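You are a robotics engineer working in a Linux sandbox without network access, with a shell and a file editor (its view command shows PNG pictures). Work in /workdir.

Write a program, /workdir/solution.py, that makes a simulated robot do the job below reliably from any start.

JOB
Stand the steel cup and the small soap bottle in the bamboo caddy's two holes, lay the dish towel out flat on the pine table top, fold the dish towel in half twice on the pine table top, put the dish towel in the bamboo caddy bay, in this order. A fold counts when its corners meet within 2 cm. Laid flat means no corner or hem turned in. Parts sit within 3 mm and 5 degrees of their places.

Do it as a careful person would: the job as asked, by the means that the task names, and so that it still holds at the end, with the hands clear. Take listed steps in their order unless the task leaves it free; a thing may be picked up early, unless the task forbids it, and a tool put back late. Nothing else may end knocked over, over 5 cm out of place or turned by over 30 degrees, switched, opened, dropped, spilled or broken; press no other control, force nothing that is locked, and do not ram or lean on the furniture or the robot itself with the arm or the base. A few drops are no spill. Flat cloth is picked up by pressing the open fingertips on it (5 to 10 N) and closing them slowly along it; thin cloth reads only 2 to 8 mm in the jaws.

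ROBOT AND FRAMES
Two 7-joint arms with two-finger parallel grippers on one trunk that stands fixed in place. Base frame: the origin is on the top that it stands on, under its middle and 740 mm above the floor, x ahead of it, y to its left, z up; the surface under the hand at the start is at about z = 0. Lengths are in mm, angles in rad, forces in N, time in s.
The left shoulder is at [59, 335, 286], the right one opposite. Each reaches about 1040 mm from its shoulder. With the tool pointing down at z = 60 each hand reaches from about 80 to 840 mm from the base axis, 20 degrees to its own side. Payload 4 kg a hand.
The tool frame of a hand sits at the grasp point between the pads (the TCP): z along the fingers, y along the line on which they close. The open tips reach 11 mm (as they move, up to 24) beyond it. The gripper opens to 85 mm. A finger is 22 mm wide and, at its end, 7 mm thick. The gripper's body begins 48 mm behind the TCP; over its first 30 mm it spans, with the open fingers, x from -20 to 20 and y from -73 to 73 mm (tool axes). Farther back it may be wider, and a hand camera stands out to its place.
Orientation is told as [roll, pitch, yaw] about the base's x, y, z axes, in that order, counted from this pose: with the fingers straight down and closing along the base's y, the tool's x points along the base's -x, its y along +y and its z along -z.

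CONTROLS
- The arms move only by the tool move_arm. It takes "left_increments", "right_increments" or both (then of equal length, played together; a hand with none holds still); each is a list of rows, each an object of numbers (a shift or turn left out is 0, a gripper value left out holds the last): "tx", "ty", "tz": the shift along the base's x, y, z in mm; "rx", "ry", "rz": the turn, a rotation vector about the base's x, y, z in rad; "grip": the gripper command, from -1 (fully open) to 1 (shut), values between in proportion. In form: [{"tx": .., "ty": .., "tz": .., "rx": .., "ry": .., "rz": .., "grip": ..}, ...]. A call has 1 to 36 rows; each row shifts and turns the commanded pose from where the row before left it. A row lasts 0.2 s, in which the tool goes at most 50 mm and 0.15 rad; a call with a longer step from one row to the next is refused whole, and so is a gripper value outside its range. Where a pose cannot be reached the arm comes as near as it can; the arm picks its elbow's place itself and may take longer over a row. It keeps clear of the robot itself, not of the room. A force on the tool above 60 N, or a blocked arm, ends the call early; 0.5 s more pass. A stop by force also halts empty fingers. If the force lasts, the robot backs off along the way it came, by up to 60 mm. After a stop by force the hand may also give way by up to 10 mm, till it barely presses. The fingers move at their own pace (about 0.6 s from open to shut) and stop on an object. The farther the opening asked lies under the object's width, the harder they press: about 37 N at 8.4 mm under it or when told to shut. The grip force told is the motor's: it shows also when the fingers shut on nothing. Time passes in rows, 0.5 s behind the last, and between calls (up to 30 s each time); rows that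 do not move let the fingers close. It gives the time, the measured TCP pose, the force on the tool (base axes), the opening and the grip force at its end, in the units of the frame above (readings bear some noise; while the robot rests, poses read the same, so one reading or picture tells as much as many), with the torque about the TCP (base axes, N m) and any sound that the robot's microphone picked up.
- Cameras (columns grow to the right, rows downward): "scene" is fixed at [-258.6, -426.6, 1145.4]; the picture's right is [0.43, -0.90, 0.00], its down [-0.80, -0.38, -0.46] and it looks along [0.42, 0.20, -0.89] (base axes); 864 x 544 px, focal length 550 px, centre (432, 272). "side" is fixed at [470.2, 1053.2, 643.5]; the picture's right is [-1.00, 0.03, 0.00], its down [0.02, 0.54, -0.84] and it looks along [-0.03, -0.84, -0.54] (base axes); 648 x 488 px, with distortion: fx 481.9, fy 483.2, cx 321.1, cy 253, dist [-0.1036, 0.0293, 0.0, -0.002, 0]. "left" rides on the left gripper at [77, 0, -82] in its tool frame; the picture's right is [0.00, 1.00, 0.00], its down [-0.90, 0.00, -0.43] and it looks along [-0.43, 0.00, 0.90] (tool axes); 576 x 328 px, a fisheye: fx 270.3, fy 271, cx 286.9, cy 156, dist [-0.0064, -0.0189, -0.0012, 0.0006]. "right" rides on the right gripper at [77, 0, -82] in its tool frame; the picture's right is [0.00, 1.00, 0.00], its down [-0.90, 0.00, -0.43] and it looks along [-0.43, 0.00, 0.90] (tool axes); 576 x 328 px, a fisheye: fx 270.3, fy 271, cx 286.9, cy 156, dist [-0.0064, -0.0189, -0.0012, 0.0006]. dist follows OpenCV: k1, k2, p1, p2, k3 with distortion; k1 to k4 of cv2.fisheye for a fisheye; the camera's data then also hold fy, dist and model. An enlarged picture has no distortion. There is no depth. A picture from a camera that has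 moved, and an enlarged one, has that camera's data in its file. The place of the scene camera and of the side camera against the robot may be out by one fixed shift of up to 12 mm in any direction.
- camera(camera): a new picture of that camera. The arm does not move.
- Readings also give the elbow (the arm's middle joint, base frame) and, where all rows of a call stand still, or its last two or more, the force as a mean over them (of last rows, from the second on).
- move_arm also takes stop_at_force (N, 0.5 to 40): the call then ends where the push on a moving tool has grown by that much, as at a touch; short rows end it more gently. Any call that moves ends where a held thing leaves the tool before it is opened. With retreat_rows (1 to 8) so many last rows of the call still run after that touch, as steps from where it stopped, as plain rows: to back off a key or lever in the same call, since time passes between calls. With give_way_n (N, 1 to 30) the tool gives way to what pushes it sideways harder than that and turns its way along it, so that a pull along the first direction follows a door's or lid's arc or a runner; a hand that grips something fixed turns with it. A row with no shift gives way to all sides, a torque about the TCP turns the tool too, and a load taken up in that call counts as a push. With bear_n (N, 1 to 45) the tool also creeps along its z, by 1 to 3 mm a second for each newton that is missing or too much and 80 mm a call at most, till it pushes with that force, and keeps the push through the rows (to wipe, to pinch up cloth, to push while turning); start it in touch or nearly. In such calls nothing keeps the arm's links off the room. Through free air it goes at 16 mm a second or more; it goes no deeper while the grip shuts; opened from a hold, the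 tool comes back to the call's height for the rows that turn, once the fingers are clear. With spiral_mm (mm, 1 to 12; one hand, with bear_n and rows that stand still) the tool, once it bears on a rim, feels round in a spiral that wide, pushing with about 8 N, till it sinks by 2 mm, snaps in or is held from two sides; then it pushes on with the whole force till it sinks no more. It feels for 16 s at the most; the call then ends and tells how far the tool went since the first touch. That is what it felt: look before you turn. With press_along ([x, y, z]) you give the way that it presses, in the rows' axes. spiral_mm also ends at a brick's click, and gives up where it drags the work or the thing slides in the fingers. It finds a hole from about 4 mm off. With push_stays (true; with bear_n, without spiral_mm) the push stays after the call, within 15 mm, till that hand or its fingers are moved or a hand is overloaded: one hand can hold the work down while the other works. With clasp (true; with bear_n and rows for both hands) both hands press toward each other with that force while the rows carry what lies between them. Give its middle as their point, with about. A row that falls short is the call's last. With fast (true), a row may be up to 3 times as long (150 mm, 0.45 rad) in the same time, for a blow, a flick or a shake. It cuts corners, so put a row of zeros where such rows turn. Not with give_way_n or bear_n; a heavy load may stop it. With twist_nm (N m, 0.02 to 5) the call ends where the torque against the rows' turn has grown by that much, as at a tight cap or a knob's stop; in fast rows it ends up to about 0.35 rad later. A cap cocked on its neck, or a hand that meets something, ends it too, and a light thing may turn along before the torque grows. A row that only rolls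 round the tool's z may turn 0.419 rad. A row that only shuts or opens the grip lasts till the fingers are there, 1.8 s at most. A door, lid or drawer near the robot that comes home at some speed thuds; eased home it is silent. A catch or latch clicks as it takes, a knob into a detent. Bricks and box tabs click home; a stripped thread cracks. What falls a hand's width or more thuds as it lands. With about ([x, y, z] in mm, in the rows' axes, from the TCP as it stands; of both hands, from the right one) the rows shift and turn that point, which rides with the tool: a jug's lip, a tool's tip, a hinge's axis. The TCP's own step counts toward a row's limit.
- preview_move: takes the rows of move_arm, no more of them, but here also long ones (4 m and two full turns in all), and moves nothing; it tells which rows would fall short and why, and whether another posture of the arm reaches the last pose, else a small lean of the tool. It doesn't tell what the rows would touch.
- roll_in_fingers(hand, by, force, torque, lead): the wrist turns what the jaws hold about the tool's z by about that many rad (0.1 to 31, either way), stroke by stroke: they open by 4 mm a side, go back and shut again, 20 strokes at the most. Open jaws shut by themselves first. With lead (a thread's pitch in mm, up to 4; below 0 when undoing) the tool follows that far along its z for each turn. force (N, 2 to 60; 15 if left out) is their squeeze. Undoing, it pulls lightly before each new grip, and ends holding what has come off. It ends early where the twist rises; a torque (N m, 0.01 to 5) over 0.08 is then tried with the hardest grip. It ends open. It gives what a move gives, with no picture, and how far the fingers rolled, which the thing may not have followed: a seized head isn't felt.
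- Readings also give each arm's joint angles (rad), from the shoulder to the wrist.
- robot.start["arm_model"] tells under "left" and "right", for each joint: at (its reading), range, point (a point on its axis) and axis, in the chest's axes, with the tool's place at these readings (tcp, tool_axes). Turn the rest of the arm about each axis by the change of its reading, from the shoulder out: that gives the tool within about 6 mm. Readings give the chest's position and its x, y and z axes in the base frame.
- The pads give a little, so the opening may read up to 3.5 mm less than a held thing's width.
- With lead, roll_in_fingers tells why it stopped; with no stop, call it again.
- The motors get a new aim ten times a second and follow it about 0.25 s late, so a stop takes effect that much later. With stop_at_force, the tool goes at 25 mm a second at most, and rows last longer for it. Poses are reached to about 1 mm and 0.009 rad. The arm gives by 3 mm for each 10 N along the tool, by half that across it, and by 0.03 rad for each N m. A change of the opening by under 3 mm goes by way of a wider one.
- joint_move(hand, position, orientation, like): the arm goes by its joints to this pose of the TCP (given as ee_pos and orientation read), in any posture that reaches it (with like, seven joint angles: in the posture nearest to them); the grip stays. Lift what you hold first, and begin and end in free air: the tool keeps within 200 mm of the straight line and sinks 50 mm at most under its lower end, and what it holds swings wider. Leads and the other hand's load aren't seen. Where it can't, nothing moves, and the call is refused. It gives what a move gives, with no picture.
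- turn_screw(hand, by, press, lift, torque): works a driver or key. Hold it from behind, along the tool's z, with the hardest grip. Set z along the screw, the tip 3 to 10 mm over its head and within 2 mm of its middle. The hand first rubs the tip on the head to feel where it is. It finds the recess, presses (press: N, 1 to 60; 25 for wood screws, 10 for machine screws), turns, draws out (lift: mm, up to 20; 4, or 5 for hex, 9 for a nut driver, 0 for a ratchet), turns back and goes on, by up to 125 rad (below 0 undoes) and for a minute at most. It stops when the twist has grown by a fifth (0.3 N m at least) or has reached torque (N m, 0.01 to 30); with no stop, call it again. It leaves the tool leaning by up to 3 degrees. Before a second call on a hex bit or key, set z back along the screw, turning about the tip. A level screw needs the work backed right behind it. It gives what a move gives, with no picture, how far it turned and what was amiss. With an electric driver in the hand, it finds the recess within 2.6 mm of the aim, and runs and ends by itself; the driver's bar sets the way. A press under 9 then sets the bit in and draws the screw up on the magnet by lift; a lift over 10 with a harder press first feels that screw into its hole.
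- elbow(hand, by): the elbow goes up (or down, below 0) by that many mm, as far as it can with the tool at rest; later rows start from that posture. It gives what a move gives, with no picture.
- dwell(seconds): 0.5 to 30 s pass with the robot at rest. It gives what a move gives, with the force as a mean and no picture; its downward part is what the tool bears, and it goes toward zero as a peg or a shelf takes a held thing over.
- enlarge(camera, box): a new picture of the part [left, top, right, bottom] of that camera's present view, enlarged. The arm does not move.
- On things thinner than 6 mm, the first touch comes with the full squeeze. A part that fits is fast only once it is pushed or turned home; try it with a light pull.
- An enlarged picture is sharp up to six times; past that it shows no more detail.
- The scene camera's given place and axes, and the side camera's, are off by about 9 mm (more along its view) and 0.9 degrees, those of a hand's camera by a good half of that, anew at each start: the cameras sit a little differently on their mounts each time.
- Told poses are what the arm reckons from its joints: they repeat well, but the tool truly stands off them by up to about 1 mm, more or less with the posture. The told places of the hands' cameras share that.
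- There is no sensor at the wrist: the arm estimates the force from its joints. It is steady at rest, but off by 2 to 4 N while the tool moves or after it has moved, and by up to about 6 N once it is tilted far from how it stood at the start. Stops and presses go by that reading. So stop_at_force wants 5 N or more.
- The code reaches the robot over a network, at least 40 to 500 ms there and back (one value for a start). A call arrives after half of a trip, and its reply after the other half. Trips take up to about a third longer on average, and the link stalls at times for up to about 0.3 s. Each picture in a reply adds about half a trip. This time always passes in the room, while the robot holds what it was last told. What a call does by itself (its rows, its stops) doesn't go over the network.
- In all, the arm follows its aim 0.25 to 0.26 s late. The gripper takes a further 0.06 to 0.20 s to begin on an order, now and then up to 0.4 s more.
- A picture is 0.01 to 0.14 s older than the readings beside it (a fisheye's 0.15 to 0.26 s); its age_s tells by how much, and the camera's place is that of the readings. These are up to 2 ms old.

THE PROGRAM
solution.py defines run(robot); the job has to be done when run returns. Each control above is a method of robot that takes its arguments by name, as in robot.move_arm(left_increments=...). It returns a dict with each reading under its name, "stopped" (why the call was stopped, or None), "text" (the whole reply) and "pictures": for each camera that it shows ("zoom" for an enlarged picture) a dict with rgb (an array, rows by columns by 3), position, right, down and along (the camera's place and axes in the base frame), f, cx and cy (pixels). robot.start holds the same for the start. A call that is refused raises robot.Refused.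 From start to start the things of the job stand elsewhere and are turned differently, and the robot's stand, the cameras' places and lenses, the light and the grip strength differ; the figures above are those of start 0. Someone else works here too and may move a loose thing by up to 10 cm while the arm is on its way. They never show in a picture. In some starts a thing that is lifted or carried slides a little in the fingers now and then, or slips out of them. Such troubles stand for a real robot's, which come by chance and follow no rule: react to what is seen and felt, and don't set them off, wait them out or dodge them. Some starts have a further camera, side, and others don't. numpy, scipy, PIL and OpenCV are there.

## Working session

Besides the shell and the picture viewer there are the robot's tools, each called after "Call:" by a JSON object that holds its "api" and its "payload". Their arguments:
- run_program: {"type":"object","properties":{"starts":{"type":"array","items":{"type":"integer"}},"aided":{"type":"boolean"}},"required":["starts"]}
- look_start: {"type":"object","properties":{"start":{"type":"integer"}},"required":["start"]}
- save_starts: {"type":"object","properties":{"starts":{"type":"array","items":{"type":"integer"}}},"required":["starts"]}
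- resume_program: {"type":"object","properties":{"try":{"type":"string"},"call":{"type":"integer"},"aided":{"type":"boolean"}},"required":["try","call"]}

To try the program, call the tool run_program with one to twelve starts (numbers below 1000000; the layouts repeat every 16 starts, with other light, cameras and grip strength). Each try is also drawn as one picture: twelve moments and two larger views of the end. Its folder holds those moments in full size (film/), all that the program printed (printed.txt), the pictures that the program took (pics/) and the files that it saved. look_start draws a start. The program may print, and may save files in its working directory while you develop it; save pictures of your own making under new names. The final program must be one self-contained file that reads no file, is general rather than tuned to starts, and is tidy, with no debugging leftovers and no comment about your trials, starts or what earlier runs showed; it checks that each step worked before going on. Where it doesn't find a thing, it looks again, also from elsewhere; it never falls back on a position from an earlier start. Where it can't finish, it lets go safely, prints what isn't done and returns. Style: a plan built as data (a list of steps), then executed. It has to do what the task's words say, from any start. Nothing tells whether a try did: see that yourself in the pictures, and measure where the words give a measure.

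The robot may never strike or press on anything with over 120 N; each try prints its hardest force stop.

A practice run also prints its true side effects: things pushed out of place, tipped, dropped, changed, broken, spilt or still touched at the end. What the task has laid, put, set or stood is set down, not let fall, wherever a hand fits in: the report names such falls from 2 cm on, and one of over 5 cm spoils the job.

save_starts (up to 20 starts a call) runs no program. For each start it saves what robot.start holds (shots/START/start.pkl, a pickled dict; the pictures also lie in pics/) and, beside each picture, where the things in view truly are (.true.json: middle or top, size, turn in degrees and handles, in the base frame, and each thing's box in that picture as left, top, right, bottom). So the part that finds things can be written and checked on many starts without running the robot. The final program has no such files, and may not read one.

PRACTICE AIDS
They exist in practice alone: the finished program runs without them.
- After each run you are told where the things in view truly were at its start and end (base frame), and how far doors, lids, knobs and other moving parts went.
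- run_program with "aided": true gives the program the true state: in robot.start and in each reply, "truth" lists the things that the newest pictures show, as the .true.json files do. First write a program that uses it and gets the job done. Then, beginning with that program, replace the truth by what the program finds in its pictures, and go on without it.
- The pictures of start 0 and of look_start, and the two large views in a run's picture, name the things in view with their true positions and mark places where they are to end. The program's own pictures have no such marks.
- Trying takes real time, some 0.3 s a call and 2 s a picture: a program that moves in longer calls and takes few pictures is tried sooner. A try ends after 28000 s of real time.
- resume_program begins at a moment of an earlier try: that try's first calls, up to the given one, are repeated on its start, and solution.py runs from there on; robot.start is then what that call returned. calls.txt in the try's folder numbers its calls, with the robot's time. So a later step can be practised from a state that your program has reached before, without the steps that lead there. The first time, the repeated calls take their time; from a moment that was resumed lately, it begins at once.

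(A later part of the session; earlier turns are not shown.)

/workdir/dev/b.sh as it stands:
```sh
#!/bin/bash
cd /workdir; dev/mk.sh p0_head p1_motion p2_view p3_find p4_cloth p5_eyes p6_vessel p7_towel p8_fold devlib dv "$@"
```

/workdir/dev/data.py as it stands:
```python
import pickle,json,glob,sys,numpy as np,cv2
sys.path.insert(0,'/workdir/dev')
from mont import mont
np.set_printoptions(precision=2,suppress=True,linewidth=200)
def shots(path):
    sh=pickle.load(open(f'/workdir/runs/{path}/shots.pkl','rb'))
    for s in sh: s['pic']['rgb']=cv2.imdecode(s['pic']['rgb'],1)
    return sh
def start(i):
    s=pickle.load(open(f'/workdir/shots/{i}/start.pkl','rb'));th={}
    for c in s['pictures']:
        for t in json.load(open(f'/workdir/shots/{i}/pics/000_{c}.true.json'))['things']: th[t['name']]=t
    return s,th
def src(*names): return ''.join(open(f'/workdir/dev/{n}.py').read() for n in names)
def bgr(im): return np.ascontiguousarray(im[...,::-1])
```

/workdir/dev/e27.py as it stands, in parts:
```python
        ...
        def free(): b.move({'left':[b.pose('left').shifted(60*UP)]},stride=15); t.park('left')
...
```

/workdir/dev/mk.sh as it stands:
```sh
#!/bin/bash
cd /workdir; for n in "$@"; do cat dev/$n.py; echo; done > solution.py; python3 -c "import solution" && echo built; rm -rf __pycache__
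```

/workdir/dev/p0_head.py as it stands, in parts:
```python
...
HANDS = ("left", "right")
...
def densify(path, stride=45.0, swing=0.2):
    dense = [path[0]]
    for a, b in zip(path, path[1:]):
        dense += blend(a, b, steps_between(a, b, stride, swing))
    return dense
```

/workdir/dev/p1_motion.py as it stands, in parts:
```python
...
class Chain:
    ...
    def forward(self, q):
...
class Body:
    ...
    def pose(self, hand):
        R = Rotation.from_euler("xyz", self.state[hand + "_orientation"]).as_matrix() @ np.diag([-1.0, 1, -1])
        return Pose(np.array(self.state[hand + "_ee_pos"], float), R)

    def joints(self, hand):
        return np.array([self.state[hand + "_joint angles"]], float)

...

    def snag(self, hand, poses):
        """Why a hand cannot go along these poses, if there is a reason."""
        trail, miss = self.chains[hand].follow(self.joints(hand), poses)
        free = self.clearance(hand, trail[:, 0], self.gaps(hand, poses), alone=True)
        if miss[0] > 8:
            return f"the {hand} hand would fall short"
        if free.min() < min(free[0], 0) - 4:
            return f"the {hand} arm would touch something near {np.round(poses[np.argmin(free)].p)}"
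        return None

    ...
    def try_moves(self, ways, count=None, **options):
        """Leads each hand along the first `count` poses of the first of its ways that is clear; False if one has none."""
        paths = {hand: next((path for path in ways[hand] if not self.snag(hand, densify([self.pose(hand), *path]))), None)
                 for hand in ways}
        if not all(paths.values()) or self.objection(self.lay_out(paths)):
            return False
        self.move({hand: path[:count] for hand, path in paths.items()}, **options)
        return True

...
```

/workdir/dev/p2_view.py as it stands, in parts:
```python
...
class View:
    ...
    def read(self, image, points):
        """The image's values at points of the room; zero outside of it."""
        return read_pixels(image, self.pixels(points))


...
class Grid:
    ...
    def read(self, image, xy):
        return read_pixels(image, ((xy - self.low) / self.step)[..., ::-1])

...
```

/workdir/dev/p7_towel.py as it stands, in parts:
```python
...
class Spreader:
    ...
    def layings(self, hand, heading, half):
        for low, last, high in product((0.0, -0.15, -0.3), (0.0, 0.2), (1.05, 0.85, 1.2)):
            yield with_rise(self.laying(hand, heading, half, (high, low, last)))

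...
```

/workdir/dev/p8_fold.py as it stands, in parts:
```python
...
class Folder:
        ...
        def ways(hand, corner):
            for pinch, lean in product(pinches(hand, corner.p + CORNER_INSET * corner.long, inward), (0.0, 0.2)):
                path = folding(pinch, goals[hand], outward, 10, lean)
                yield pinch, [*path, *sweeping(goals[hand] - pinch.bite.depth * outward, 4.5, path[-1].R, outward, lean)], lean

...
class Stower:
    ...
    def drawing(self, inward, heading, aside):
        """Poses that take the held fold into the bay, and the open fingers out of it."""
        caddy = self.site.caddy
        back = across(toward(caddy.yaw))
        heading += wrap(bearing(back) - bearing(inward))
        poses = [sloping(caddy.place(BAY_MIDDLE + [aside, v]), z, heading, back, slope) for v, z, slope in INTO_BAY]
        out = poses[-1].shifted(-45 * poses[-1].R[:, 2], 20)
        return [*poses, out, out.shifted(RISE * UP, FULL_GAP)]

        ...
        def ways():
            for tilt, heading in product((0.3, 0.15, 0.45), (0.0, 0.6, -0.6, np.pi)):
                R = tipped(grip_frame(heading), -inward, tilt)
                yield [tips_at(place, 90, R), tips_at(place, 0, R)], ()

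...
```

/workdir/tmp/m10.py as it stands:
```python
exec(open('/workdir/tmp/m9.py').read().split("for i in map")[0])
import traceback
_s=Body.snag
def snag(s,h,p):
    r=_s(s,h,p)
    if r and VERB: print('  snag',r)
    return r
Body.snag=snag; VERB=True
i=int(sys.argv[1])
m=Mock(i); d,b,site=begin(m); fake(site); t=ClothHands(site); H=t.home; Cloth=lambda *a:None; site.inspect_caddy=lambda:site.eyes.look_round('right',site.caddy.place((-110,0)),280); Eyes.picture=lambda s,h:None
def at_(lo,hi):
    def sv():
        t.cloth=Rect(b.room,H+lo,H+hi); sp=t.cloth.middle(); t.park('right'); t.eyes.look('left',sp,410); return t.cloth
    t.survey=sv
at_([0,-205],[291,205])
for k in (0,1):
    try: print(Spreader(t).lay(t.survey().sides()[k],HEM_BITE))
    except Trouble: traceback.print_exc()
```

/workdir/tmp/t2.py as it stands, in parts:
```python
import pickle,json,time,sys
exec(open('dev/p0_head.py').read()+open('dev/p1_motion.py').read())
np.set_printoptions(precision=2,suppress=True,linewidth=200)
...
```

```bash
cd /workdir; sed -i 's/return \[\*poses, out, out.shifted(RISE \* UP, FULL_GAP)\]/return [*poses, out, out.shifted(30 * UP, FULL_GAP)]/' dev/p8_fold.py; dev/b.sh e29; cd tmp; python3 m11.py 4 | cut -c1-260; cat >> m10.py <<'E'
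print([ (h,b.joints(h).round(1), b.chains[h].forward(b.joints(h))[0][0,3].round()) for h in HANDS])
E
sed -i 's/^Body.snag=snag; VERB=True/Body.snag=snag; VERB=True\n_o=Body.objection\ndef obj(s,p):\n    r=_o(s,p)\n    if r: print("  obj",r)\n    return r\nBody.objection=obj/' m10.py; python3 m10.py 7 2>/dev/null | tail -5 | cut -c1-300
```

```text
built
layout 4 [317.  123.5] twice None 49 5 | stow None 66 7 | 
  snag the left hand would fall short
  snag the left arm would touch something near [281. 211.  28.]
  snag the right arm would touch something near [ 309. -164.   24.]
  obj the right arm would touch something near [ 309. -164.   24.]
[('left', array([[ 1.7,  0.2,  1.4,  2.3, -0.8, -0.3, -1.1]]), array([ 60., 256., 700.])), ('right', array([[ 1.8,  0.3,  1.5,  2.2, -0.7, -0.1, -1.4]]), array([  38., -181.,  679.]))]
```

```bash
cd /workdir; python3 - <<'E'
s=open('dev/p1_motion.py').read()
s=s.replace('''    def snag(self, hand, poses):
        """Why a hand cannot go along these poses, if there is a reason."""''','''    def snag(self, hand, poses, leeway=5.0):
        """Why a hand cannot go along these poses, if there is a reason."""''')
s=s.replace("if free.min() < min(free[0], 0) - 4:\n            return f\"the {hand} arm would touch","if free.min() < min(free[0], 0) - leeway:\n            return f\"the {hand} arm would touch")
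s=s.replace('''paths = {hand: next((path for path in ways[hand] if not self.snag(hand, densify([self.pose(hand), *path]))), None)
                 for hand in ways}''','''paths = {hand: next((path for path in ways[hand] if not self.snag(hand, densify([self.pose(hand), *path]), 1.0)), None)
                 for hand in ways}''')
open('dev/p1_motion.py','w').write(s)
s=open('dev/p7_towel.py').read()
s=s.replace("product((0.0, -0.15, -0.3), (0.0, 0.2), (1.05, 0.85, 1.2))","product((0.0, -0.15, -0.3, -0.45), (0.0, 0.2), (1.05, 0.85, 1.2))")
open('dev/p7_towel.py','w').write(s)
E
dev/b.sh e29; cd tmp; python3 m9.py 7 9 | cut -c1-260
```

```text
built
layout 7 [267.   23.5] near True 57 5 | flip True 114 18 | once None 51 4 | twice None 50 5 | stow None 83 11 | 
layout 9 [317.   0.] near True 61 6 | flip True 67 5 | once None 51 4 | twice None 38 2 | stow None 63 5 | 
```

Call:
{"api": "run_program", "payload": {"starts": [144,145,146,147,148,151,153,155,156,157,158,159], "aided": true}}

```text
start 144: the program ran to its end; ended at 662 s after 303 calls; force stops 0; side effects: none; picture: runs/038_start144/film.png
truly, at the start (base frame, mm): steel brush cup middle [531.0, -520.0, 43.0], turned -88.0 degrees; small soap bottle middle [174.0, -535.0, 59.0], turned -99.0 degrees; dish towel middle [457.0, 392.0, 24.0], its own corners [[326.0, 427.0, 3.0], [436.0, 393.0, 2.0], [599.0, 332.0, 15.0], [430.0, 287.0, 1.0]], 24% lying open; pine table top top [348.0, -25.0, 0.0], turned -90.0 degrees; bamboo caddy bay top [444.0, -345.0, 6.0], turned -90.0 degrees; bamboo caddy middle [408.0, -345.0, 20.0], turned -90.0 degrees
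truly, at the end (base frame, mm): steel brush cup middle [284.0, -299.0, 49.0], turned -119.0 degrees; small soap bottle middle [280.0, -395.0, 65.0], turned -85.0 degrees; dish towel middle [442.0, -345.0, 12.0], its own corners [[380.0, -271.0, 45.0], [385.0, -264.0, 45.0], [369.0, -273.0, 21.0], [376.0, -259.0, 21.0]], 25% lying open; pine table top top [348.0, -25.0, 0.0], turned -90.0 degrees; bamboo caddy bay top [446.0, -354.0, 6.0], turned -91.0 degrees; bamboo caddy middle [410.0, -353.0, 20.0], turned -91.0 degrees
ALL 30

start 145: the program ran to its end; ended at 534 s after 213 calls; force stops 0; side effects: none; picture: runs/038_start145/film.png
truly, at the start (base frame, mm): steel brush cup middle [255.0, -636.0, 43.0], turned -173.0 degrees; small soap bottle middle [391.0, -652.0, 59.0], turned 114.0 degrees; dish towel middle [516.0, 309.0, 19.0], its own corners [[417.0, 399.0, 6.0], [515.0, 321.0, 1.0], [626.0, 209.0, 2.0], [508.0, 268.0, 6.0]], 24% lying open; pine table top top [348.0, -125.0, 0.0], turned -90.0 degrees; bamboo caddy bay top [444.0, -445.0, 6.0], turned -90.0 degrees; bamboo caddy middle [408.0, -445.0, 20.0], turned -90.0 degrees
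truly, at the end (base frame, mm): steel brush cup middle [282.0, -396.0, 49.0], turned -114.0 degrees; small soap bottle middle [281.0, -492.0, 65.0], turned 113.0 degrees; dish towel middle [445.0, -446.0, 15.0], its own corners [[371.0, -354.0, 21.0], [397.0, -363.0, 43.0], [382.0, -372.0, 13.0], [376.0, -354.0, 22.0]], 23% lying open; pine table top top [348.0, -125.0, 0.0], turned -90.0 degrees; bamboo caddy bay top [446.0, -450.0, 6.0], turned -91.0 degrees; bamboo caddy middle [410.0, -450.0, 20.0], turned -91.0 degrees
ALL 35

start 146: the program ran to its end; ended at 628 s after 313 calls; force stops 0; side effects: none; picture: runs/038_start146/film.png
truly, at the start (base frame, mm): steel brush cup middle [405.0, -625.0, 43.0], turned -160.0 degrees; small soap bottle middle [73.0, -646.0, 59.0], turned 32.0 degrees; dish towel middle [489.0, 345.0, 28.0], its own corners [[371.0, 369.0, 2.0], [468.0, 346.0, 1.0], [609.0, 317.0, 2.0], [500.0, 234.0, 1.0]], 20% lying open; pine table top top [348.0, -125.0, 0.0], turned -90.0 degrees; bamboo caddy bay top [444.0, -445.0, 6.0], turned -90.0 degrees; bamboo caddy middle [408.0, -445.0, 20.0], turned -90.0 degrees
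truly, at the end (base frame, mm): steel brush cup middle [282.0, -394.0, 49.0], turned -99.0 degrees; small soap bottle middle [279.0, -488.0, 65.0], turned 2.0 degrees; dish towel middle [386.0, 24.0, 10.0], its own corners [[345.0, -203.0, 25.0], [541.0, -41.0, 10.0], [399.0, 219.0, 1.0], [375.0, 158.0, 1.0]], 42% lying open; pine table top top [348.0, -125.0, 0.0], turned -90.0 degrees; bamboo caddy bay top [445.0, -445.0, 6.0], turned -90.0 degrees; bamboo caddy middle [409.0, -444.0, 20.0], turned -90.0 degrees
TROUBLE TimeoutError()

start 147: the program ran to its end; ended at 592 s after 284 calls; force stops 0; side effects: none; picture: runs/038_start147/film.png
truly, at the start (base frame, mm): steel brush cup middle [450.0, -506.0, 43.0], turned 35.0 degrees; small soap bottle middle [264.0, -549.0, 59.0], turned -79.0 degrees; dish towel middle [429.0, 356.0, 21.0], its own corners [[301.0, 362.0, 6.0], [411.0, 359.0, 1.0], [559.0, 358.0, 4.0], [456.0, 241.0, 1.0]], 23% lying open; pine table top top [348.0, -25.0, 0.0], turned -90.0 degrees; bamboo caddy bay top [444.0, -345.0, 6.0], turned -90.0 degrees; bamboo caddy middle [408.0, -345.0, 20.0], turned -90.0 degrees
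truly, at the end (base frame, mm): steel brush cup middle [282.0, -295.0, 49.0], turned 20.0 degrees; small soap bottle middle [281.0, -391.0, 65.0], turned -79.0 degrees; dish towel middle [461.0, 21.0, 2.0], its own corners [[328.0, 238.0, 8.0], [583.0, 220.0, 1.0], [561.0, -193.0, 1.0], [330.0, -166.0, 29.0]], 93% lying open; pine table top top [348.0, -25.0, 0.0], turned -90.0 degrees; bamboo caddy bay top [445.0, -345.0, 6.0], turned -90.0 degrees; bamboo caddy middle [408.0, -345.0, 20.0], turned -90.0 degrees
TROUBLE TimeoutError()

start 148: the program ran to its end; ended at 659 s after 257 calls; force stops 0; side effects: none; picture: runs/038_start148/film.png
truly, at the start (base frame, mm): steel brush cup middle [207.0, -421.0, 43.0], turned 118.0 degrees; small soap bottle middle [376.0, -436.0, 59.0], turned 106.0 degrees; dish towel middle [361.0, 504.0, 26.0], its own corners [[234.0, 499.0, 4.0], [341.0, 495.0, 1.0], [491.0, 505.0, 13.0], [338.0, 408.0, 1.0]], 24% lying open; pine table top top [298.0, 75.0, 0.0], turned -90.0 degrees; bamboo caddy bay top [394.0, -245.0, 6.0], turned -90.0 degrees; bamboo caddy middle [358.0, -245.0, 20.0], turned -90.0 degrees
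truly, at the end (base frame, mm): steel brush cup middle [232.0, -196.0, 49.0], turned 116.0 degrees; small soap bottle middle [231.0, -291.0, 65.0], turned 36.0 degrees; dish towel middle [436.0, -233.0, 14.0], its own corners [[376.0, -154.0, 48.0], [390.0, -154.0, 53.0], [378.0, -167.0, 37.0], [386.0, -161.0, 52.0]], 24% lying open; pine table top top [298.0, 75.0, 0.0], turned -90.0 degrees; bamboo caddy bay top [395.0, -248.0, 6.0], turned -91.0 degrees; bamboo caddy middle [358.0, -248.0, 20.0], turned -91.0 degrees
ALL 24

start 151: the program ran to its end; ended at 651 s after 263 calls; force stops 0; side effects: none; picture: runs/038_start151/film.png
truly, at the start (base frame, mm): steel brush cup middle [27.0, -491.0, 43.0], turned 131.0 degrees; small soap bottle middle [339.0, -553.0, 59.0], turned -56.0 degrees; dish towel middle [340.0, 351.0, 18.0], its own corners [[250.0, 429.0, 4.0], [339.0, 354.0, 1.0], [435.0, 242.0, 2.0], [289.0, 250.0, 1.0]], 22% lying open; pine table top top [248.0, -25.0, 0.0], turned -90.0 degrees; bamboo caddy bay top [344.0, -345.0, 6.0], turned -90.0 degrees; bamboo caddy middle [308.0, -345.0, 20.0], turned -90.0 degrees
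truly, at the end (base frame, mm): steel brush cup middle [182.0, -290.0, 49.0], turned 18.0 degrees; small soap bottle middle [180.0, -385.0, 65.0], turned -176.0 degrees; dish towel middle [450.0, 29.0, 2.0], its own corners [[310.0, 239.0, 7.0], [538.0, 206.0, 1.0], [588.0, -182.0, 14.0], [298.0, -165.0, 7.0]], 95% lying open; pine table top top [248.0, -25.0, 0.0], turned -90.0 degrees; bamboo caddy bay top [345.0, -343.0, 6.0], turned -91.0 degrees; bamboo caddy middle [309.0, -343.0, 20.0], turned -91.0 degrees
TROUBLE TimeoutError()

start 153: the program ran to its end; ended at 559 s after 274 calls; force stops 0; side effects: none; picture: runs/038_start153/film.png
truly, at the start (base frame, mm): steel brush cup middle [116.0, -709.0, 43.0], turned 132.0 degrees; small soap bottle middle [87.0, -630.0, 59.0], turned -88.0 degrees; dish towel middle [354.0, 263.0, 22.0], its own corners [[267.0, 357.0, 4.0], [348.0, 280.0, 1.0], [461.0, 167.0, 1.0], [325.0, 212.0, 1.0]], 22% lying open; pine table top top [298.0, -175.0, 0.0], turned -90.0 degrees; bamboo caddy bay top [394.0, -495.0, 6.0], turned -90.0 degrees; bamboo caddy middle [358.0, -495.0, 20.0], turned -90.0 degrees
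truly, at the end (base frame, mm): steel brush cup middle [230.0, -443.0, 49.0], turned 71.0 degrees; small soap bottle middle [229.0, -539.0, 65.0], turned -89.0 degrees; dish towel middle [401.0, -489.0, 13.0], its own corners [[348.0, -404.0, 46.0], [358.0, -404.0, 43.0], [306.0, -428.0, 8.0], [368.0, -409.0, 47.0]], 27% lying open; pine table top top [298.0, -175.0, 0.0], turned -90.0 degrees; bamboo caddy bay top [394.0, -496.0, 6.0], turned -91.0 degrees; bamboo caddy middle [357.0, -495.0, 20.0], turned -91.0 degrees
ALL 76

start 155: the program ran to its end; ended at 441 s after 216 calls; force stops 0; side effects: none; picture: runs/038_start155/film.png
truly, at the start (base frame, mm): steel brush cup middle [53.0, -721.0, 43.0], turned 136.0 degrees; small soap bottle middle [68.0, -603.0, 59.0], turned -151.0 degrees; dish towel middle [374.0, 259.0, 18.0], its own corners [[271.0, 342.0, 3.0], [371.0, 271.0, 2.0], [511.0, 176.0, 1.0], [317.0, 121.0, 1.0]], 29% lying open; pine table top top [298.0, -175.0, 0.0], turned -90.0 degrees; bamboo caddy bay top [394.0, -495.0, 6.0], turned -90.0 degrees; bamboo caddy middle [358.0, -495.0, 20.0], turned -90.0 degrees
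truly, at the end (base frame, mm): steel brush cup middle [232.0, -446.0, 49.0], turned 104.0 degrees; small soap bottle middle [230.0, -541.0, 65.0], turned -153.0 degrees; dish towel middle [387.0, -498.0, 13.0], its own corners [[311.0, -405.0, 18.0], [320.0, -413.0, 33.0], [320.0, -413.0, 19.0], [324.0, -406.0, 25.0]], 24% lying open; pine table top top [298.0, -175.0, 0.0], turned -90.0 degrees; bamboo caddy bay top [396.0, -500.0, 6.0], turned -91.0 degrees; bamboo caddy middle [360.0, -500.0, 20.0], turned -91.0 degrees
ALL 19

start 156: the program ran to its end; ended at 466 s after 230 calls; force stops 0; side effects: none; picture: runs/038_start156/film.png
truly, at the start (base frame, mm): steel brush cup middle [400.0, -443.0, 43.0], turned -71.0 degrees; small soap bottle middle [196.0, -406.0, 59.0], turned 54.0 degrees; dish towel middle [541.0, 448.0, 26.0], its own corners [[407.0, 469.0, 5.0], [528.0, 453.0, 1.0], [681.0, 418.0, 2.0], [549.0, 363.0, 1.0]], 21% lying open; pine table top top [348.0, 75.0, 0.0], turned -90.0 degrees; bamboo caddy bay top [444.0, -245.0, 6.0], turned -90.0 degrees; bamboo caddy middle [408.0, -245.0, 20.0], turned -90.0 degrees
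truly, at the end (base frame, mm): steel brush cup middle [282.0, -198.0, 49.0], turned -72.0 degrees; small soap bottle middle [280.0, -293.0, 65.0], turned 53.0 degrees; dish towel middle [448.0, -239.0, 13.0], its own corners [[373.0, -153.0, 32.0], [412.0, -155.0, 41.0], [380.0, -166.0, 24.0], [378.0, -167.0, 49.0]], 25% lying open; pine table top top [348.0, 75.0, 0.0], turned -90.0 degrees; bamboo caddy bay top [445.0, -249.0, 6.0], turned -91.0 degrees; bamboo caddy middle [408.0, -248.0, 20.0], turned -91.0 degrees
ALL 40

start 157: the program ran to its end; ended at 644 s after 273 calls; force stops 0; side effects: none; picture: runs/038_start157/film.png
truly, at the start (base frame, mm): steel brush cup middle [180.0, -670.0, 43.0], turned 61.0 degrees; small soap bottle middle [11.0, -613.0, 59.0], turned 10.0 degrees; dish towel middle [433.0, 198.0, 19.0], its own corners [[332.0, 275.0, 1.0], [429.0, 205.0, 1.0], [572.0, 125.0, 1.0], [436.0, 136.0, 1.0]], 25% lying open; pine table top top [298.0, -175.0, 0.0], turned -90.0 degrees; bamboo caddy bay top [394.0, -495.0, 6.0], turned -90.0 degrees; bamboo caddy middle [358.0, -495.0, 20.0], turned -90.0 degrees
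truly, at the end (base frame, mm): steel brush cup middle [230.0, -444.0, 49.0], turned 121.0 degrees; small soap bottle middle [230.0, -540.0, 65.0], turned 9.0 degrees; dish towel middle [406.0, 14.0, 2.0], its own corners [[511.0, 238.0, 1.0], [283.0, 199.0, 3.0], [347.0, -201.0, 4.0], [571.0, -162.0, 16.0]], 88% lying open; pine table top top [298.0, -175.0, 0.0], turned -90.0 degrees; bamboo caddy bay top [395.0, -495.0, 6.0], turned -90.0 degrees; bamboo caddy middle [358.0, -495.0, 20.0], turned -90.0 degrees
TROUBLE TimeoutError()

start 158: the program ran to its end; ended at 610 s after 272 calls; force stops 0; side effects: none; picture: runs/038_start158/film.png
truly, at the start (base frame, mm): steel brush cup middle [190.0, -455.0, 43.0], turned -100.0 degrees; small soap bottle middle [418.0, -464.0, 59.0], turned -103.0 degrees; dish towel middle [415.0, 440.0, 26.0], its own corners [[283.0, 442.0, 3.0], [406.0, 467.0, 1.0], [548.0, 437.0, 4.0], [418.0, 376.0, 4.0]], 20% lying open; pine table top top [348.0, 25.0, 0.0], turned -90.0 degrees; bamboo caddy bay top [444.0, -295.0, 6.0], turned -90.0 degrees; bamboo caddy middle [408.0, -295.0, 20.0], turned -90.0 degrees
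truly, at the end (base frame, mm): steel brush cup middle [281.0, -248.0, 49.0], turned 49.0 degrees; small soap bottle middle [280.0, -342.0, 65.0], turned -149.0 degrees; dish towel middle [450.0, -299.0, 12.0], its own corners [[380.0, -204.0, 27.0], [384.0, -204.0, 22.0], [402.0, -250.0, 33.0], [444.0, -205.0, 28.0]], 25% lying open; pine table top top [348.0, 25.0, 0.0], turned -90.0 degrees; bamboo caddy bay top [446.0, -300.0, 6.0], turned -91.0 degrees; bamboo caddy middle [409.0, -299.0, 20.0], turned -91.0 degrees
ALL 64

start 159: the program ran to its end; ended at 622 s after 304 calls; force stops 0; side effects: none; picture: runs/038_start159/film.png
truly, at the start (base frame, mm): steel brush cup middle [182.0, -513.0, 43.0], turned 127.0 degrees; small soap bottle middle [444.0, -543.0, 59.0], turned 71.0 degrees; dish towel middle [414.0, 397.0, 24.0], its own corners [[281.0, 395.0, 4.0], [380.0, 393.0, 1.0], [564.0, 409.0, 1.0], [423.0, 323.0, 1.0]], 21% lying open; pine table top top [348.0, -25.0, 0.0], turned -90.0 degrees; bamboo caddy bay top [444.0, -345.0, 6.0], turned -90.0 degrees; bamboo caddy middle [408.0, -345.0, 20.0], turned -90.0 degrees
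truly, at the end (base frame, mm): steel brush cup middle [281.0, -295.0, 49.0], turned 142.0 degrees; small soap bottle middle [279.0, -392.0, 65.0], turned 132.0 degrees; dish towel middle [478.0, 20.0, 2.0], its own corners [[342.0, 224.0, 2.0], [616.0, 225.0, 1.0], [622.0, -185.0, 6.0], [332.0, -179.0, 2.0]], 92% lying open; pine table top top [348.0, -25.0, 0.0], turned -90.0 degrees; bamboo caddy bay top [444.0, -345.0, 6.0], turned -90.0 degrees; bamboo caddy middle [408.0, -345.0, 20.0], turned -90.0 degrees
TROUBLE TimeoutError()
```

```bash
cd /workdir; cat > tmp/nn.sh <<'E'
#!/bin/bash
# nn.sh run pattern [starts...]
r=$1; p=$2; shift 2
for d in /workdir/runs/${r}_start*; do s=${d##*start}; if [ $# -gt 0 ] && [[ " $* " != *" $s "* ]]; then continue; fi; echo "--- $s"; grep -E "$p" $d/notes.txt | sed -E 's/np\.float64//g; s/ +/ /g' ; done
E
chmod +x tmp/nn.sh; tmp/nn.sh 038 '^== |TROUB|short1|^pull|^lay|vessels' | sed -E 's/ @[0-9]+//; s/(-?[0-9]+ -?[0-9]+ -?[0-9]+\|){3}-?[0-9]+ -?[0-9]+ -?[0-9]+ //; s/Bite\(depth=([0-9]+), gap=([0-9]+), step=([0-9]+), follow=([0-9.]+)\)/B\1/; s/P [0-9]{3} [0-9]{3} ALL [0-9]+//; s/[{}'"'"']//g; s/== //' | awk '/^---/{printf "\n%s ",$0;next}{printf "%s ; ",$0}' | sed -E 's/spread #([0-9]+) [0-9]+ o ([0-9.]+) top [0-9]+ +A[0-9.]+ box\[[^]]*\]/s#\1 \2/g; s/pull (left|right) \[[^]]*\]/pull/g'
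```

```text
--- 144 TROUBLE stand the soap bottle is not in its hole ; TROUBLE stand the soap bottle is not in its hole ; vessels 146.3 [] ; short1: 5, inset2: 78, lean2: (-0.3, 0.0), bite2: B46, scoop: 30 ; s#20 0.24 ; pull ; s#23 0.7 ; lay [] 42 ; s#28 0.99 flaw2.0 ; lay [left, right] 42 ; s#31 1.0 flaw1.2 ; lay [left, right] 42 ; s#34 1.0 flaw2.9 ; lay [left, right] 42 ; s#37 0.98 flaw0.9 ; fold1 #43 533 o 0.51 top 21 P 12 22 ALL 405 A0.51 box[430. 157.] ; fold2 #48 569 o 0.26 top 27 P 7 21 ALL 27 A0.26 box[211. 158.] ; nudged #49 582 o 0.26 top 27 P 7 22 ALL 27 A0.26 box[208. 155.] ; stow #55 661 o 0.25 top 46 P 9 16 ALL 30 A0.26 box[204. 160.] ; 
--- 145 vessels 125.7 [] ; short1: 5, inset2: 90, lean2: (-0.6, -0.3, 0.0), bite2: B52, scoop: 30 ; s#16 0.24 ; pull ; spread #18 185 o 0.4 top 37 P 71 166 ALL 378 A0.41 box[420. 165.] ; lay [] 42 ; s#21 0.75 ; lay [left, right] 42 ; s#24 0.99 flaw0.8 ; fold1 #30 379 o 0.5 top 19 P 16 14 ALL 409 A0.52 box[435. 153.] ; fold2 #35 426 o 0.26 top 44 P 15 23 ALL 29 A0.26 box[217. 151.] ; nudged #36 445 o 0.26 top 44 P 15 24 ALL 29 A0.26 box[216. 151.] ; stow #42 532 o 0.23 top 46 P 35 21 ALL 35 A0.26 box[205. 176.] ; 
--- 146 vessels 69.7 [] ; short1: 5, inset2: 78, lean2: (-0.3, 0.0), bite2: B52, scoop: 22 ; s#11 0.2 ; pull ; s#13 0.79 ; lay [] 42 ; s#17 1.0 flaw0.7 ; fold1 #23 227 o 0.51 top 14 P 14 2 ALL 414 A0.50 box[419. 146.] ; fold2 #28 257 o 0.26 top 22 P 7 11 ALL 20 A0.26 box[207. 155.] ; nudged #29 268 o 0.25 top 22 P 6 12 ALL 21 A0.26 box[208. 155.] ; short1: 2, inset2: 90, lean2: (-0.6, -0.3, 0.0), bite2: B52, scoop: 30 ; spread #29 268 o 0.25 top 22 P 6 12 ALL 21 A0.26 box[208. 155.] ; pull ; spread #31 298 o 0.28 top 30 P 16 19 ALL 45 A0.27 box[225. 156.] ; pull ; spread #33 325 o 0.4 top 33 P 19 10 ALL 336 A0.41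 box[377. 184.] ; lay [] 42 ; spread #36 385 o 0.44 top 35 P 151 33 ALL 398 A0.44 box[402. 179.] ; lay [right] 42 ; spread #39 440 o 0.51 top 40 P 280 46 ALL 424 A0.50 box[415. 246.] ; lay [] 42 ; spread #42 501 o 0.64 top 32 P 289 85 ALL 464 A0.65 box[409. 294.] ; lay [left, right] 42 ; spread #45 567 o 0.54 top 33 P 275 23 ALL 414 A0.55 box[380. 268.] ; lay [right] 42 ; 
--- 147 vessels 71.9 [] ; short1: 5, inset2: 90, lean2: (-0.3, 0.0), bite2: B49, scoop: 22 ; s#11 0.23 ; pull ; s#14 0.78 ; lay [] 42 ; s#19 0.89 flaw5.7 ; lay [left, right] 42 ; s#22 0.99 flaw1.0 ; fold1 #28 303 o 0.52 top 26 P 26 39 ALL 407 A0.51 box[425. 164.] ; short1: 2, inset2: 78, lean2: (-0.3, 0.0), bite2: B46, scoop: 22 ; spread #28 303 o 0.52 top 26 P 26 39 ALL 407 A0.51 box[425. 164.] ; lay [] 52 ; s#31 0.8 flaw6.6 ; lay [left, right] 42 ; s#34 0.87 flaw4.4 ; lay [left, right] 42 ; s#37 0.92 flaw4.3 ; lay [left, right] 42 ; s#40 0.99 flaw1.6 ; lay [left, right] 42 ; 
--- 148 TROUBLE stand stopped in row 3 (right hand): the held thing left the tool; the commanded pose is now the measured one ; vessels 185.1 [] ; short1: 2, inset2: 78, lean2: (-0.3, 0.0), bite2: B49, scoop: 22 ; s#14 0.24 ; pull ; s#16 0.7 ; lay [] 42 ; s#20 0.81 flaw7.1 ; lay [left, right] 42 ; s#24 1.0 flaw0.4 ; fold1 #30 502 o 0.51 top 19 P 24 3 ALL 411 A0.52 box[428. 160.] ; fold2 #35 554 o 0.27 top 47 P 22 36 ALL 44 A0.27 box[220. 158.] ; nudged #36 574 o 0.27 top 47 P 22 37 ALL 44 A0.27 box[220. 157.] ; stow #42 658 o 0.24 top 53 P 15 18 ALL 24 A0.26 box[212. 178.] ; 
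--- 151 vessels 122.3 [] ; short1: 5, inset2: 78, lean2: (-0.6, -0.3, 0.0), bite2: B52, scoop: 22 ; s#11 0.22 ; pull ; s#13 0.63 ; lay [] 42 ; s#16 0.9 flaw3.1 ; lay [left, right] 42 ; s#19 0.86 flaw5.3 ; lay [left, right] 42 ; s#22 0.93 flaw2.8 ; lay [left, right] 42 ; TROUBLE the arms have no room to lift the towel ; s#25 0.91 flaw3.7 ; lay [] 42 ; s#29 0.94 flaw2.8 ; lay [left, right] 42 ; TROUBLE the arms have no room to lift the towel ; 
--- 153 vessels 75.9 [] ; short1: 2, inset2: 90, lean2: (-0.3, 0.0), bite2: B49, scoop: 30 ; s#11 0.22 ; pull ; spread #13 127 o 0.38 top 51 P 112 61 ALL 283 A0.40 box[362. 170.] ; lay [] 42 ; spread #16 185 o 0.53 top 30 P 268 93 ALL 426 A0.52 box[379. 267.] ; lay [] 42 ; s#19 0.54 ; lay [] 42 ; s#22 0.55 ; lay [left, right] 42 ; s#25 0.99 flaw1.0 ; fold1 #31 416 o 0.51 top 20 P 18 26 ALL 409 A0.51 box[424. 159.] ; fold2 #36 453 o 0.26 top 37 P 14 27 ALL 27 A0.26 box[209. 156.] ; nudged #37 477 o 0.26 top 36 P 13 27 ALL 27 A0.26 box[209. 155.] ; stow #43 558 o 0.27 top 47 P 10 76 ALL 76 A0.30 box[214. 210.] ; 
--- 155 vessels 74.9 [] ; short1: 2, inset2: 78, lean2: (-0.3, 0.0), bite2: B52, scoop: 22 ; s#11 0.29 ; pull ; s#13 0.66 ; lay [] 42 ; s#18 0.84 flaw5.9 ; lay [left, right] 42 ; s#21 1.0 flaw0.8 ; fold1 #27 328 o 0.51 top 16 P 4 5 ALL 413 A0.50 box[423. 146.] ; fold2 #32 359 o 0.27 top 26 P 2 11 ALL 21 A0.26 box[208. 159.] ; nudged #33 375 o 0.28 top 25 P 4 11 ALL 20 A0.26 box[210. 159.] ; stow #39 440 o 0.24 top 37 P 19 10 ALL 19 A0.27 box[207. 171.] ; 
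--- 156 vessels 73.1 [] ; short1: 2, inset2: 78, lean2: (-0.6, -0.3, 0.0), bite2: B52, scoop: 22 ; s#10 0.21 ; pull ; TROUBLE the towel has moved ; s#12 0.21 ; pull ; s#14 0.51 ; lay [] 52 ; s#19 0.89 flaw9.6 ; lay [left, right] 42 ; s#23 0.99 flaw0.7 ; TROUBLE once the towel has moved ; short1: 5, inset2: 90, lean2: (-0.3, 0.0), bite2: B49, scoop: 22 ; s#27 0.99 flaw0.6 ; TROUBLE once the towel has moved ; short1: 2, inset2: 90, lean2: (-0.3, 0.0), bite2: B49, scoop: 22 ; s#29 0.99 flaw0.6 ; fold1 #35 363 o 0.53 top 18 P 27 18 ALL 411 A0.53 box[435. 156.] ; fold2 #40 393 o 0.28 top 36 P 26 15 ALL 52 A0.27 box[206. 164.] ; nudged #41 403 o 0.28 top 35 P 27 15 ALL 53 A0.27 box[207. 163.] ; stow #47 465 o 0.25 top 49 P 40 25 ALL 40 A0.29 box[216. 201.] ; 
--- 157 vessels 86.4 [] ; short1: 2, inset2: 90, lean2: (-0.3, 0.0), bite2: B52, scoop: 22 ; s#11 0.25 ; pull ; spread #13 142 o 0.56 top 44 P 231 78 ALL 344 A0.57 box[379. 235.] ; lay [] 42 ; s#17 0.73 ; lay [left] 42 ; spread #20 295 o 0.73 top 28 P 252 68 ALL 446 A0.74 box[425. 269.] ; lay [left, right] 42 ; s#23 0.99 flaw1.8 ; lay [left, right] 42 ; s#26 1.0 flaw0.7 ; fold1 #32 511 o 0.56 top 19 P 38 29 ALL 408 A0.56 box[428. 164.] ; short1: 5, inset2: 78, lean2: (-0.6, -0.3, 0.0), bite2: B49, scoop: 30 ; spread #32 511 o 0.56 top 19 P 38 29 ALL 408 A0.56 box[428. 164.] ; lay [] 52 ; s#35 0.82 flaw5.6 ; lay [left, right] 42 ; 
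--- 158 vessels 91.6 [] ; short1: 5, inset2: 90, lean2: (-0.6, -0.3, 0.0), bite2: B49, scoop: 22 ; s#12 0.2 ; pull ; TROUBLE the towel has moved ; s#14 0.2 ; pull ; s#16 0.46 ; lay [] 42 ; spread #19 235 o 0.59 top 33 P 168 81 ALL 430 A0.58 box[406. 233.] ; lay [left, right] 42 ; s#22 0.98 flaw1.2 ; lay [left, right] 42 ; s#26 1.0 flaw1.0 ; lay [left, right] 42 ; s#30 0.98 flaw0.8 ; fold1 #36 486 o 0.49 top 20 P 20 12 ALL 403 A0.50 box[424. 157.] ; fold2 #41 518 o 0.27 top 34 P 9 64 ALL 64 A0.26 box[208. 166.] ; nudged #42 535 o 0.26 top 34 P 9 66 ALL 66 A0.25 box[212. 162.] ; stow #48 609 o 0.25 top 38 P 6 62 ALL 64 A0.27 box[210. 173.] ; 
--- 159 vessels 86.1 [] ; short1: 2, inset2: 90, lean2: (-0.3, 0.0), bite2: B46, scoop: 30 ; spread #12 93 o 0.21 top 75 P 99 165 ALL 283 A0.20 box[274. 134.] ; pull ; TROUBLE the towel has moved ; spread #14 112 o 0.21 top 75 P 99 165 ALL 283 A0.20 box[274. 141.] ; pull ; s#16 0.53 ; lay [] 42 ; s#20 0.97 flaw2.1 ; TROUBLE the towel has moved ; s#23 0.97 flaw2.1 ; TROUBLE the towel has moved ; s#26 0.97 flaw2.0 ; TROUBLE the towel has moved ; s#29 0.97 flaw2.0 ; TROUBLE the towel has moved ; s#32 0.97 flaw1.9 ; TROUBLE the towel has moved ; s#35 0.97 flaw2.0 ; TROUBLE the towel has moved ; s#38 0.97 flaw2.1 ; TROUBLE the towel has moved ; s#41 0.97 flaw2.0 ; lay [] 42 ; s#44 0.92 flaw2.4 ; TROUBLE the towel has moved ; s#47 0.92 flaw2.5 ; TROUBLE the towel has moved ; s#50 0.92 flaw2.2 ; TROUBLE the towel has moved ; s#53 0.92 flaw2.3 ; TROUBLE the towel has moved ; s#56 0.92 flaw2.4 ; TROUBLE the towel has moved ; s#59 0.92 flaw2.2 ; TROUBLE the towel has moved ; s#62 0.92 flaw2.4 ; TROUBLE the towel has moved ; s#65 0.92 flaw2.5 ; TROUBLE the towel has moved ; 
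```

```bash
cd /workdir; cat tmp/raw.py tmp/ov.py; tmp/nn.sh 038 'land1|fold1|^mid|flaw[01]\.[0-9]$' 144 145 147 148 157| cut -c1-150
```

```text
import sys; sys.path.insert(0,'/workdir/dev')
from data import *
# raw.py cols size run[:tags] ...
cols,size=map(int,sys.argv[1:3]); ims=[]
for a in sys.argv[3:]:
    r,_,tags=a.partition(':'); r=r.replace('.','_start')
    for k,s in enumerate(shots(r)):
        if tags and s['tag'] not in tags.split(',') and str(k) not in tags.split(','): continue
        im=bgr(s['pic']['rgb']); im=cv2.resize(im,(size,int(size*im.shape[0]/im.shape[1])),interpolation=cv2.INTER_AREA); cv2.putText(im,f"{r.replace('_start','.')} {k} {s['tag']}",(4,16),0,.5,(255,255,0),1); ims.append(im)
mont(ims,'/workdir/tmp/a.png',cols,size); print(len(ims))
exec(open('/workdir/tmp/views.py').read())
# ov.py cols size half run[:tags] : rectified survey pictures round the true centre, with true corners
cols,size,half=map(int,sys.argv[1:4]); ims=[]
for a in sys.argv[4:]:
    r,_,tags=a.partition(':'); r=r.replace('.','_start'); sh=shots(r); vs={int(n.split()[1]):(v,w) for n,v,w in towel_views([r])}
    last=None
    for k,s in enumerate(sh):
        t=s['tag']; ok=(t in tags.split(',') or str(k) in tags.split(',') or t.replace('spread','s') in tags.split(',')) if tags else t[:4] in('spre','fold','stow')
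        if not ok or k not in vs: continue
        v,w=vs[k]; c=np.array(w['own_corners']); mid=(np.minimum(c[:,:2].min(0),w['centre'][:2])+np.maximum(c[:,:2].max(0),w['centre'][:2]))/2 if w['lies_open']>.4 else np.array(w['centre'][:2]); G=Grid(mid-half,mid+half,2*half/size)
        acc=np.zeros(G.xy.shape[:2]+(3,),np.float32); wt=np.zeros(G.xy.shape[:2]+(1,),np.float32)
        for j in range(k,k-3,-1):
            if j not in vs or np.abs(np.array(vs[j][1]['own_corners'])-c).max()>2 or vs[j][0].position[2]<250: break
            u=vs[j][0]; f=(u.read(u.free(),G.level(2))[...,None]>.99)*(wt==0); acc+=f*u.read(u.rgb,G.level(2)); wt+=f
        if not wt.any(): acc=v.read(v.rgb,G.level(2))
        im=np.clip(bgr(acc[::-1,::-1])*1.2,0,255).astype(np.uint8)[:size,:size].copy()
        P=lambda p:tuple((size-1-(np.asarray(p)[:2]-G.low)/G.step)[::-1].round().astype(int).tolist())
        for i,p in enumerate(c): cv2.circle(im,P(p),2,(255,0,0),-1); cv2.putText(im,str(i),P(p[:2]+[4,-4]),0,.5,(255,0,0),1)
        cv2.putText(im,f"{r.replace('_start','.')} {k} {t} {w['lies_open']}",(4,14),0,.45,(255,255,0),1); ims.append(im)
mont(ims,'/workdir/tmp/a.png',cols,size); print(len(ims))
--- 144
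== spread #31 @167 350 620 232 2|334 220 17|324 -185 1|615 -184 6 o 1.0 top 17 P 287 291 ALL 511 A1.03 box[420. 300.] flaw1.2
== spread #37 @223 483 610 218 1|327 215 18|298 -181 5|593 -198 4 o 0.98 top 18 P 284 295 ALL 507 A1.00 box[417. 298.] flaw0.9
mid #40 @236 515 419 220 61|349 220 18|321 -188 4|413 -178 61 o 0.5 top 79 P 82 109 ALL 423 ('left', array([15., 2.]), array([0., 0.]))
mid #41 @237 515 419 220 61|349 220 18|321 -188 4|413 -178 61 o 0.5 top 79 P 82 109 ALL 423 ('right', array([11., -8.]), array([0., 0.]))
land1 #42 @239 519 374 222 11|346 219 18|317 -184 4|369 -177 12 o 0.49 top 29 P 29 53 ALL 410 
== fold1 #43 @245 533 300 216 15|311 219 10|321 -186 1|328 -180 21 o 0.51 top 21 P 12 22 ALL 405 A0.51 box[430. 157.]
mid #46 @258 558 305 215 16|314 217 11|325 106 71|336 153 86 o 0.26 top 88 P 10 51 ALL 127 ('left', array([-9., -6.]), array([-1., -2.]))
--- 145
== spread #24 @127 324 607 212 1|321 199 10|328 -212 6|623 -192 1 o 0.99 top 10 P 286 296 ALL 508 A1.00 box[418. 296.] flaw0.8
mid #27 @141 361 415 206 59|342 201 10|347 -212 5|436 -202 60 o 0.52 top 78 P 88 105 ALL 427 ('left', array([20., 0.]), array([0., 0.]))
mid #28 @142 361 415 206 59|342 201 10|347 -212 5|436 -202 60 o 0.52 top 78 P 88 105 ALL 427 ('right', array([19., -4.]), array([0., 0.]))
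land1 #29 @144 365 370 205 10|339 199 10|343 -213 6|390 -206 10 o 0.49 top 27 P 32 48 ALL 419 
== fold1 #30 @150 379 303 197 14|314 195 3|336 -210 1|329 -209 13 o 0.5 top 19 P 16 14 ALL 409 A0.52 box[435. 153.]
mid #33 @165 409 304 195 12|316 193 3|325 94 74|328 90 86 o 0.26 top 103 P 15 13 ALL 133 ('left', array([0., 0.]), array([-1., -1.]))
--- 147
== spread #22 @128 260 615 232 1|330 225 16|326 -184 2|621 -177 15 o 0.99 top 16 P 285 295 ALL 507 A1.02 box[417. 302.] flaw1.0
mid #25 @141 288 419 233 62|350 222 16|351 -190 1|407 -165 89 o 0.51 top 90 P 84 107 ALL 433 ('left', array([20., -1.]), array([0., 0.]))
mid #26 @142 288 419 233 62|350 222 16|351 -190 1|407 -165 89 o 0.51 top 90 P 84 107 ALL 433 ('right', array([24., -6.]), array([0., 0.]))
land1 #27 @144 291 375 233 11|349 221 16|351 -190 1|360 -166 38 o 0.47 top 40 P 29 45 ALL 424 
== fold1 #28 @150 303 307 217 16|328 222 1|339 -185 1|319 -162 26 o 0.52 top 26 P 26 39 ALL 407 A0.51 box[425. 164.]
== spread #40 @259 539 588 241 1|295 225 11|307 -180 13|575 -155 1 o 0.99 top 15 P 294 269 ALL 506 A1.01 box[420. 296.] flaw1.6
--- 148
== spread #24 @161 434 560 362 1|273 321 9|325 -85 1|617 -44 15 o 1.0 top 15 P 290 295 ALL 505 A1.02 box[420. 302.] flaw0.4
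mid #27 @179 478 359 324 66|295 324 8|346 -84 1|413 -58 84 o 0.51 top 84 P 86 110 ALL 413 ('left', array([19., 3.]), array([0., 0.]))
mid #28 @180 478 359 324 66|295 324 8|346 -84 1|413 -58 84 o 0.51 top 84 P 86 110 ALL 413 ('right', array([16., 0.]), array([0., 0.]))
land1 #29 @182 482 313 318 16|291 329 10|334 -80 1|368 -64 33 o 0.49 top 33 P 25 49 ALL 411 
== fold1 #30 @191 502 268 313 1|287 328 2|334 -80 1|336 -79 3 o 0.51 top 19 P 24 3 ALL 411 A0.52 box[428. 160.]
mid #33 @206 532 272 304 1|290 317 2|316 214 78|313 255 103 o 0.27 top 103 P 22 48 ALL 131 ('left', array([ -3., -12.]), array([-1., 2.]))
--- 157
== spread #23 @162 373 329 206 2|605 174 1|591 -221 7|303 -198 1 o 0.99 top 11 P 278 289 ALL 501 A1.02 box[418. 301.] flaw1.8
== spread #26 @195 453 613 205 1|327 200 19|317 -205 3|605 -207 11 o 1.0 top 19 P 287 288 ALL 506 A1.03 box[420. 300.] flaw0.7
mid #29 @212 495 415 204 59|349 200 19|340 -206 3|416 -190 72 o 0.53 top 79 P 77 104 ALL 421 ('left', array([20., 3.]), array([0., 0.]))
mid #30 @213 495 415 204 59|349 200 19|340 -206 3|416 -190 72 o 0.53 top 79 P 77 104 ALL 421 ('right', array([18., -2.]), array([0., 0.]))
land1 #31 @215 499 370 205 9|350 201 19|332 -204 4|371 -193 23 o 0.46 top 29 P 23 45 ALL 411 
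== fold1 #32 @221 511 293 203 8|330 205 1|318 -203 1|290 -199 8 o 0.56 top 19 P 38 29 ALL 408 A0.56 box[428. 164.]
```

```bash
cd /workdir/tmp; python3 raw.py 5 380 038.144:40,41,land1,fold1 038.145:27,28,land1,fold1 038.147:25,26,land1,fold1 038.157:29,30,land1,fold1 >/dev/null; python3 raw.py 4 440 038.144:40,41,land1,fold1 038.145:27,28,land1,fold1 038.147:25,26,land1,fold1 038.157:29,30,land1,fold1
```

```text
14
```

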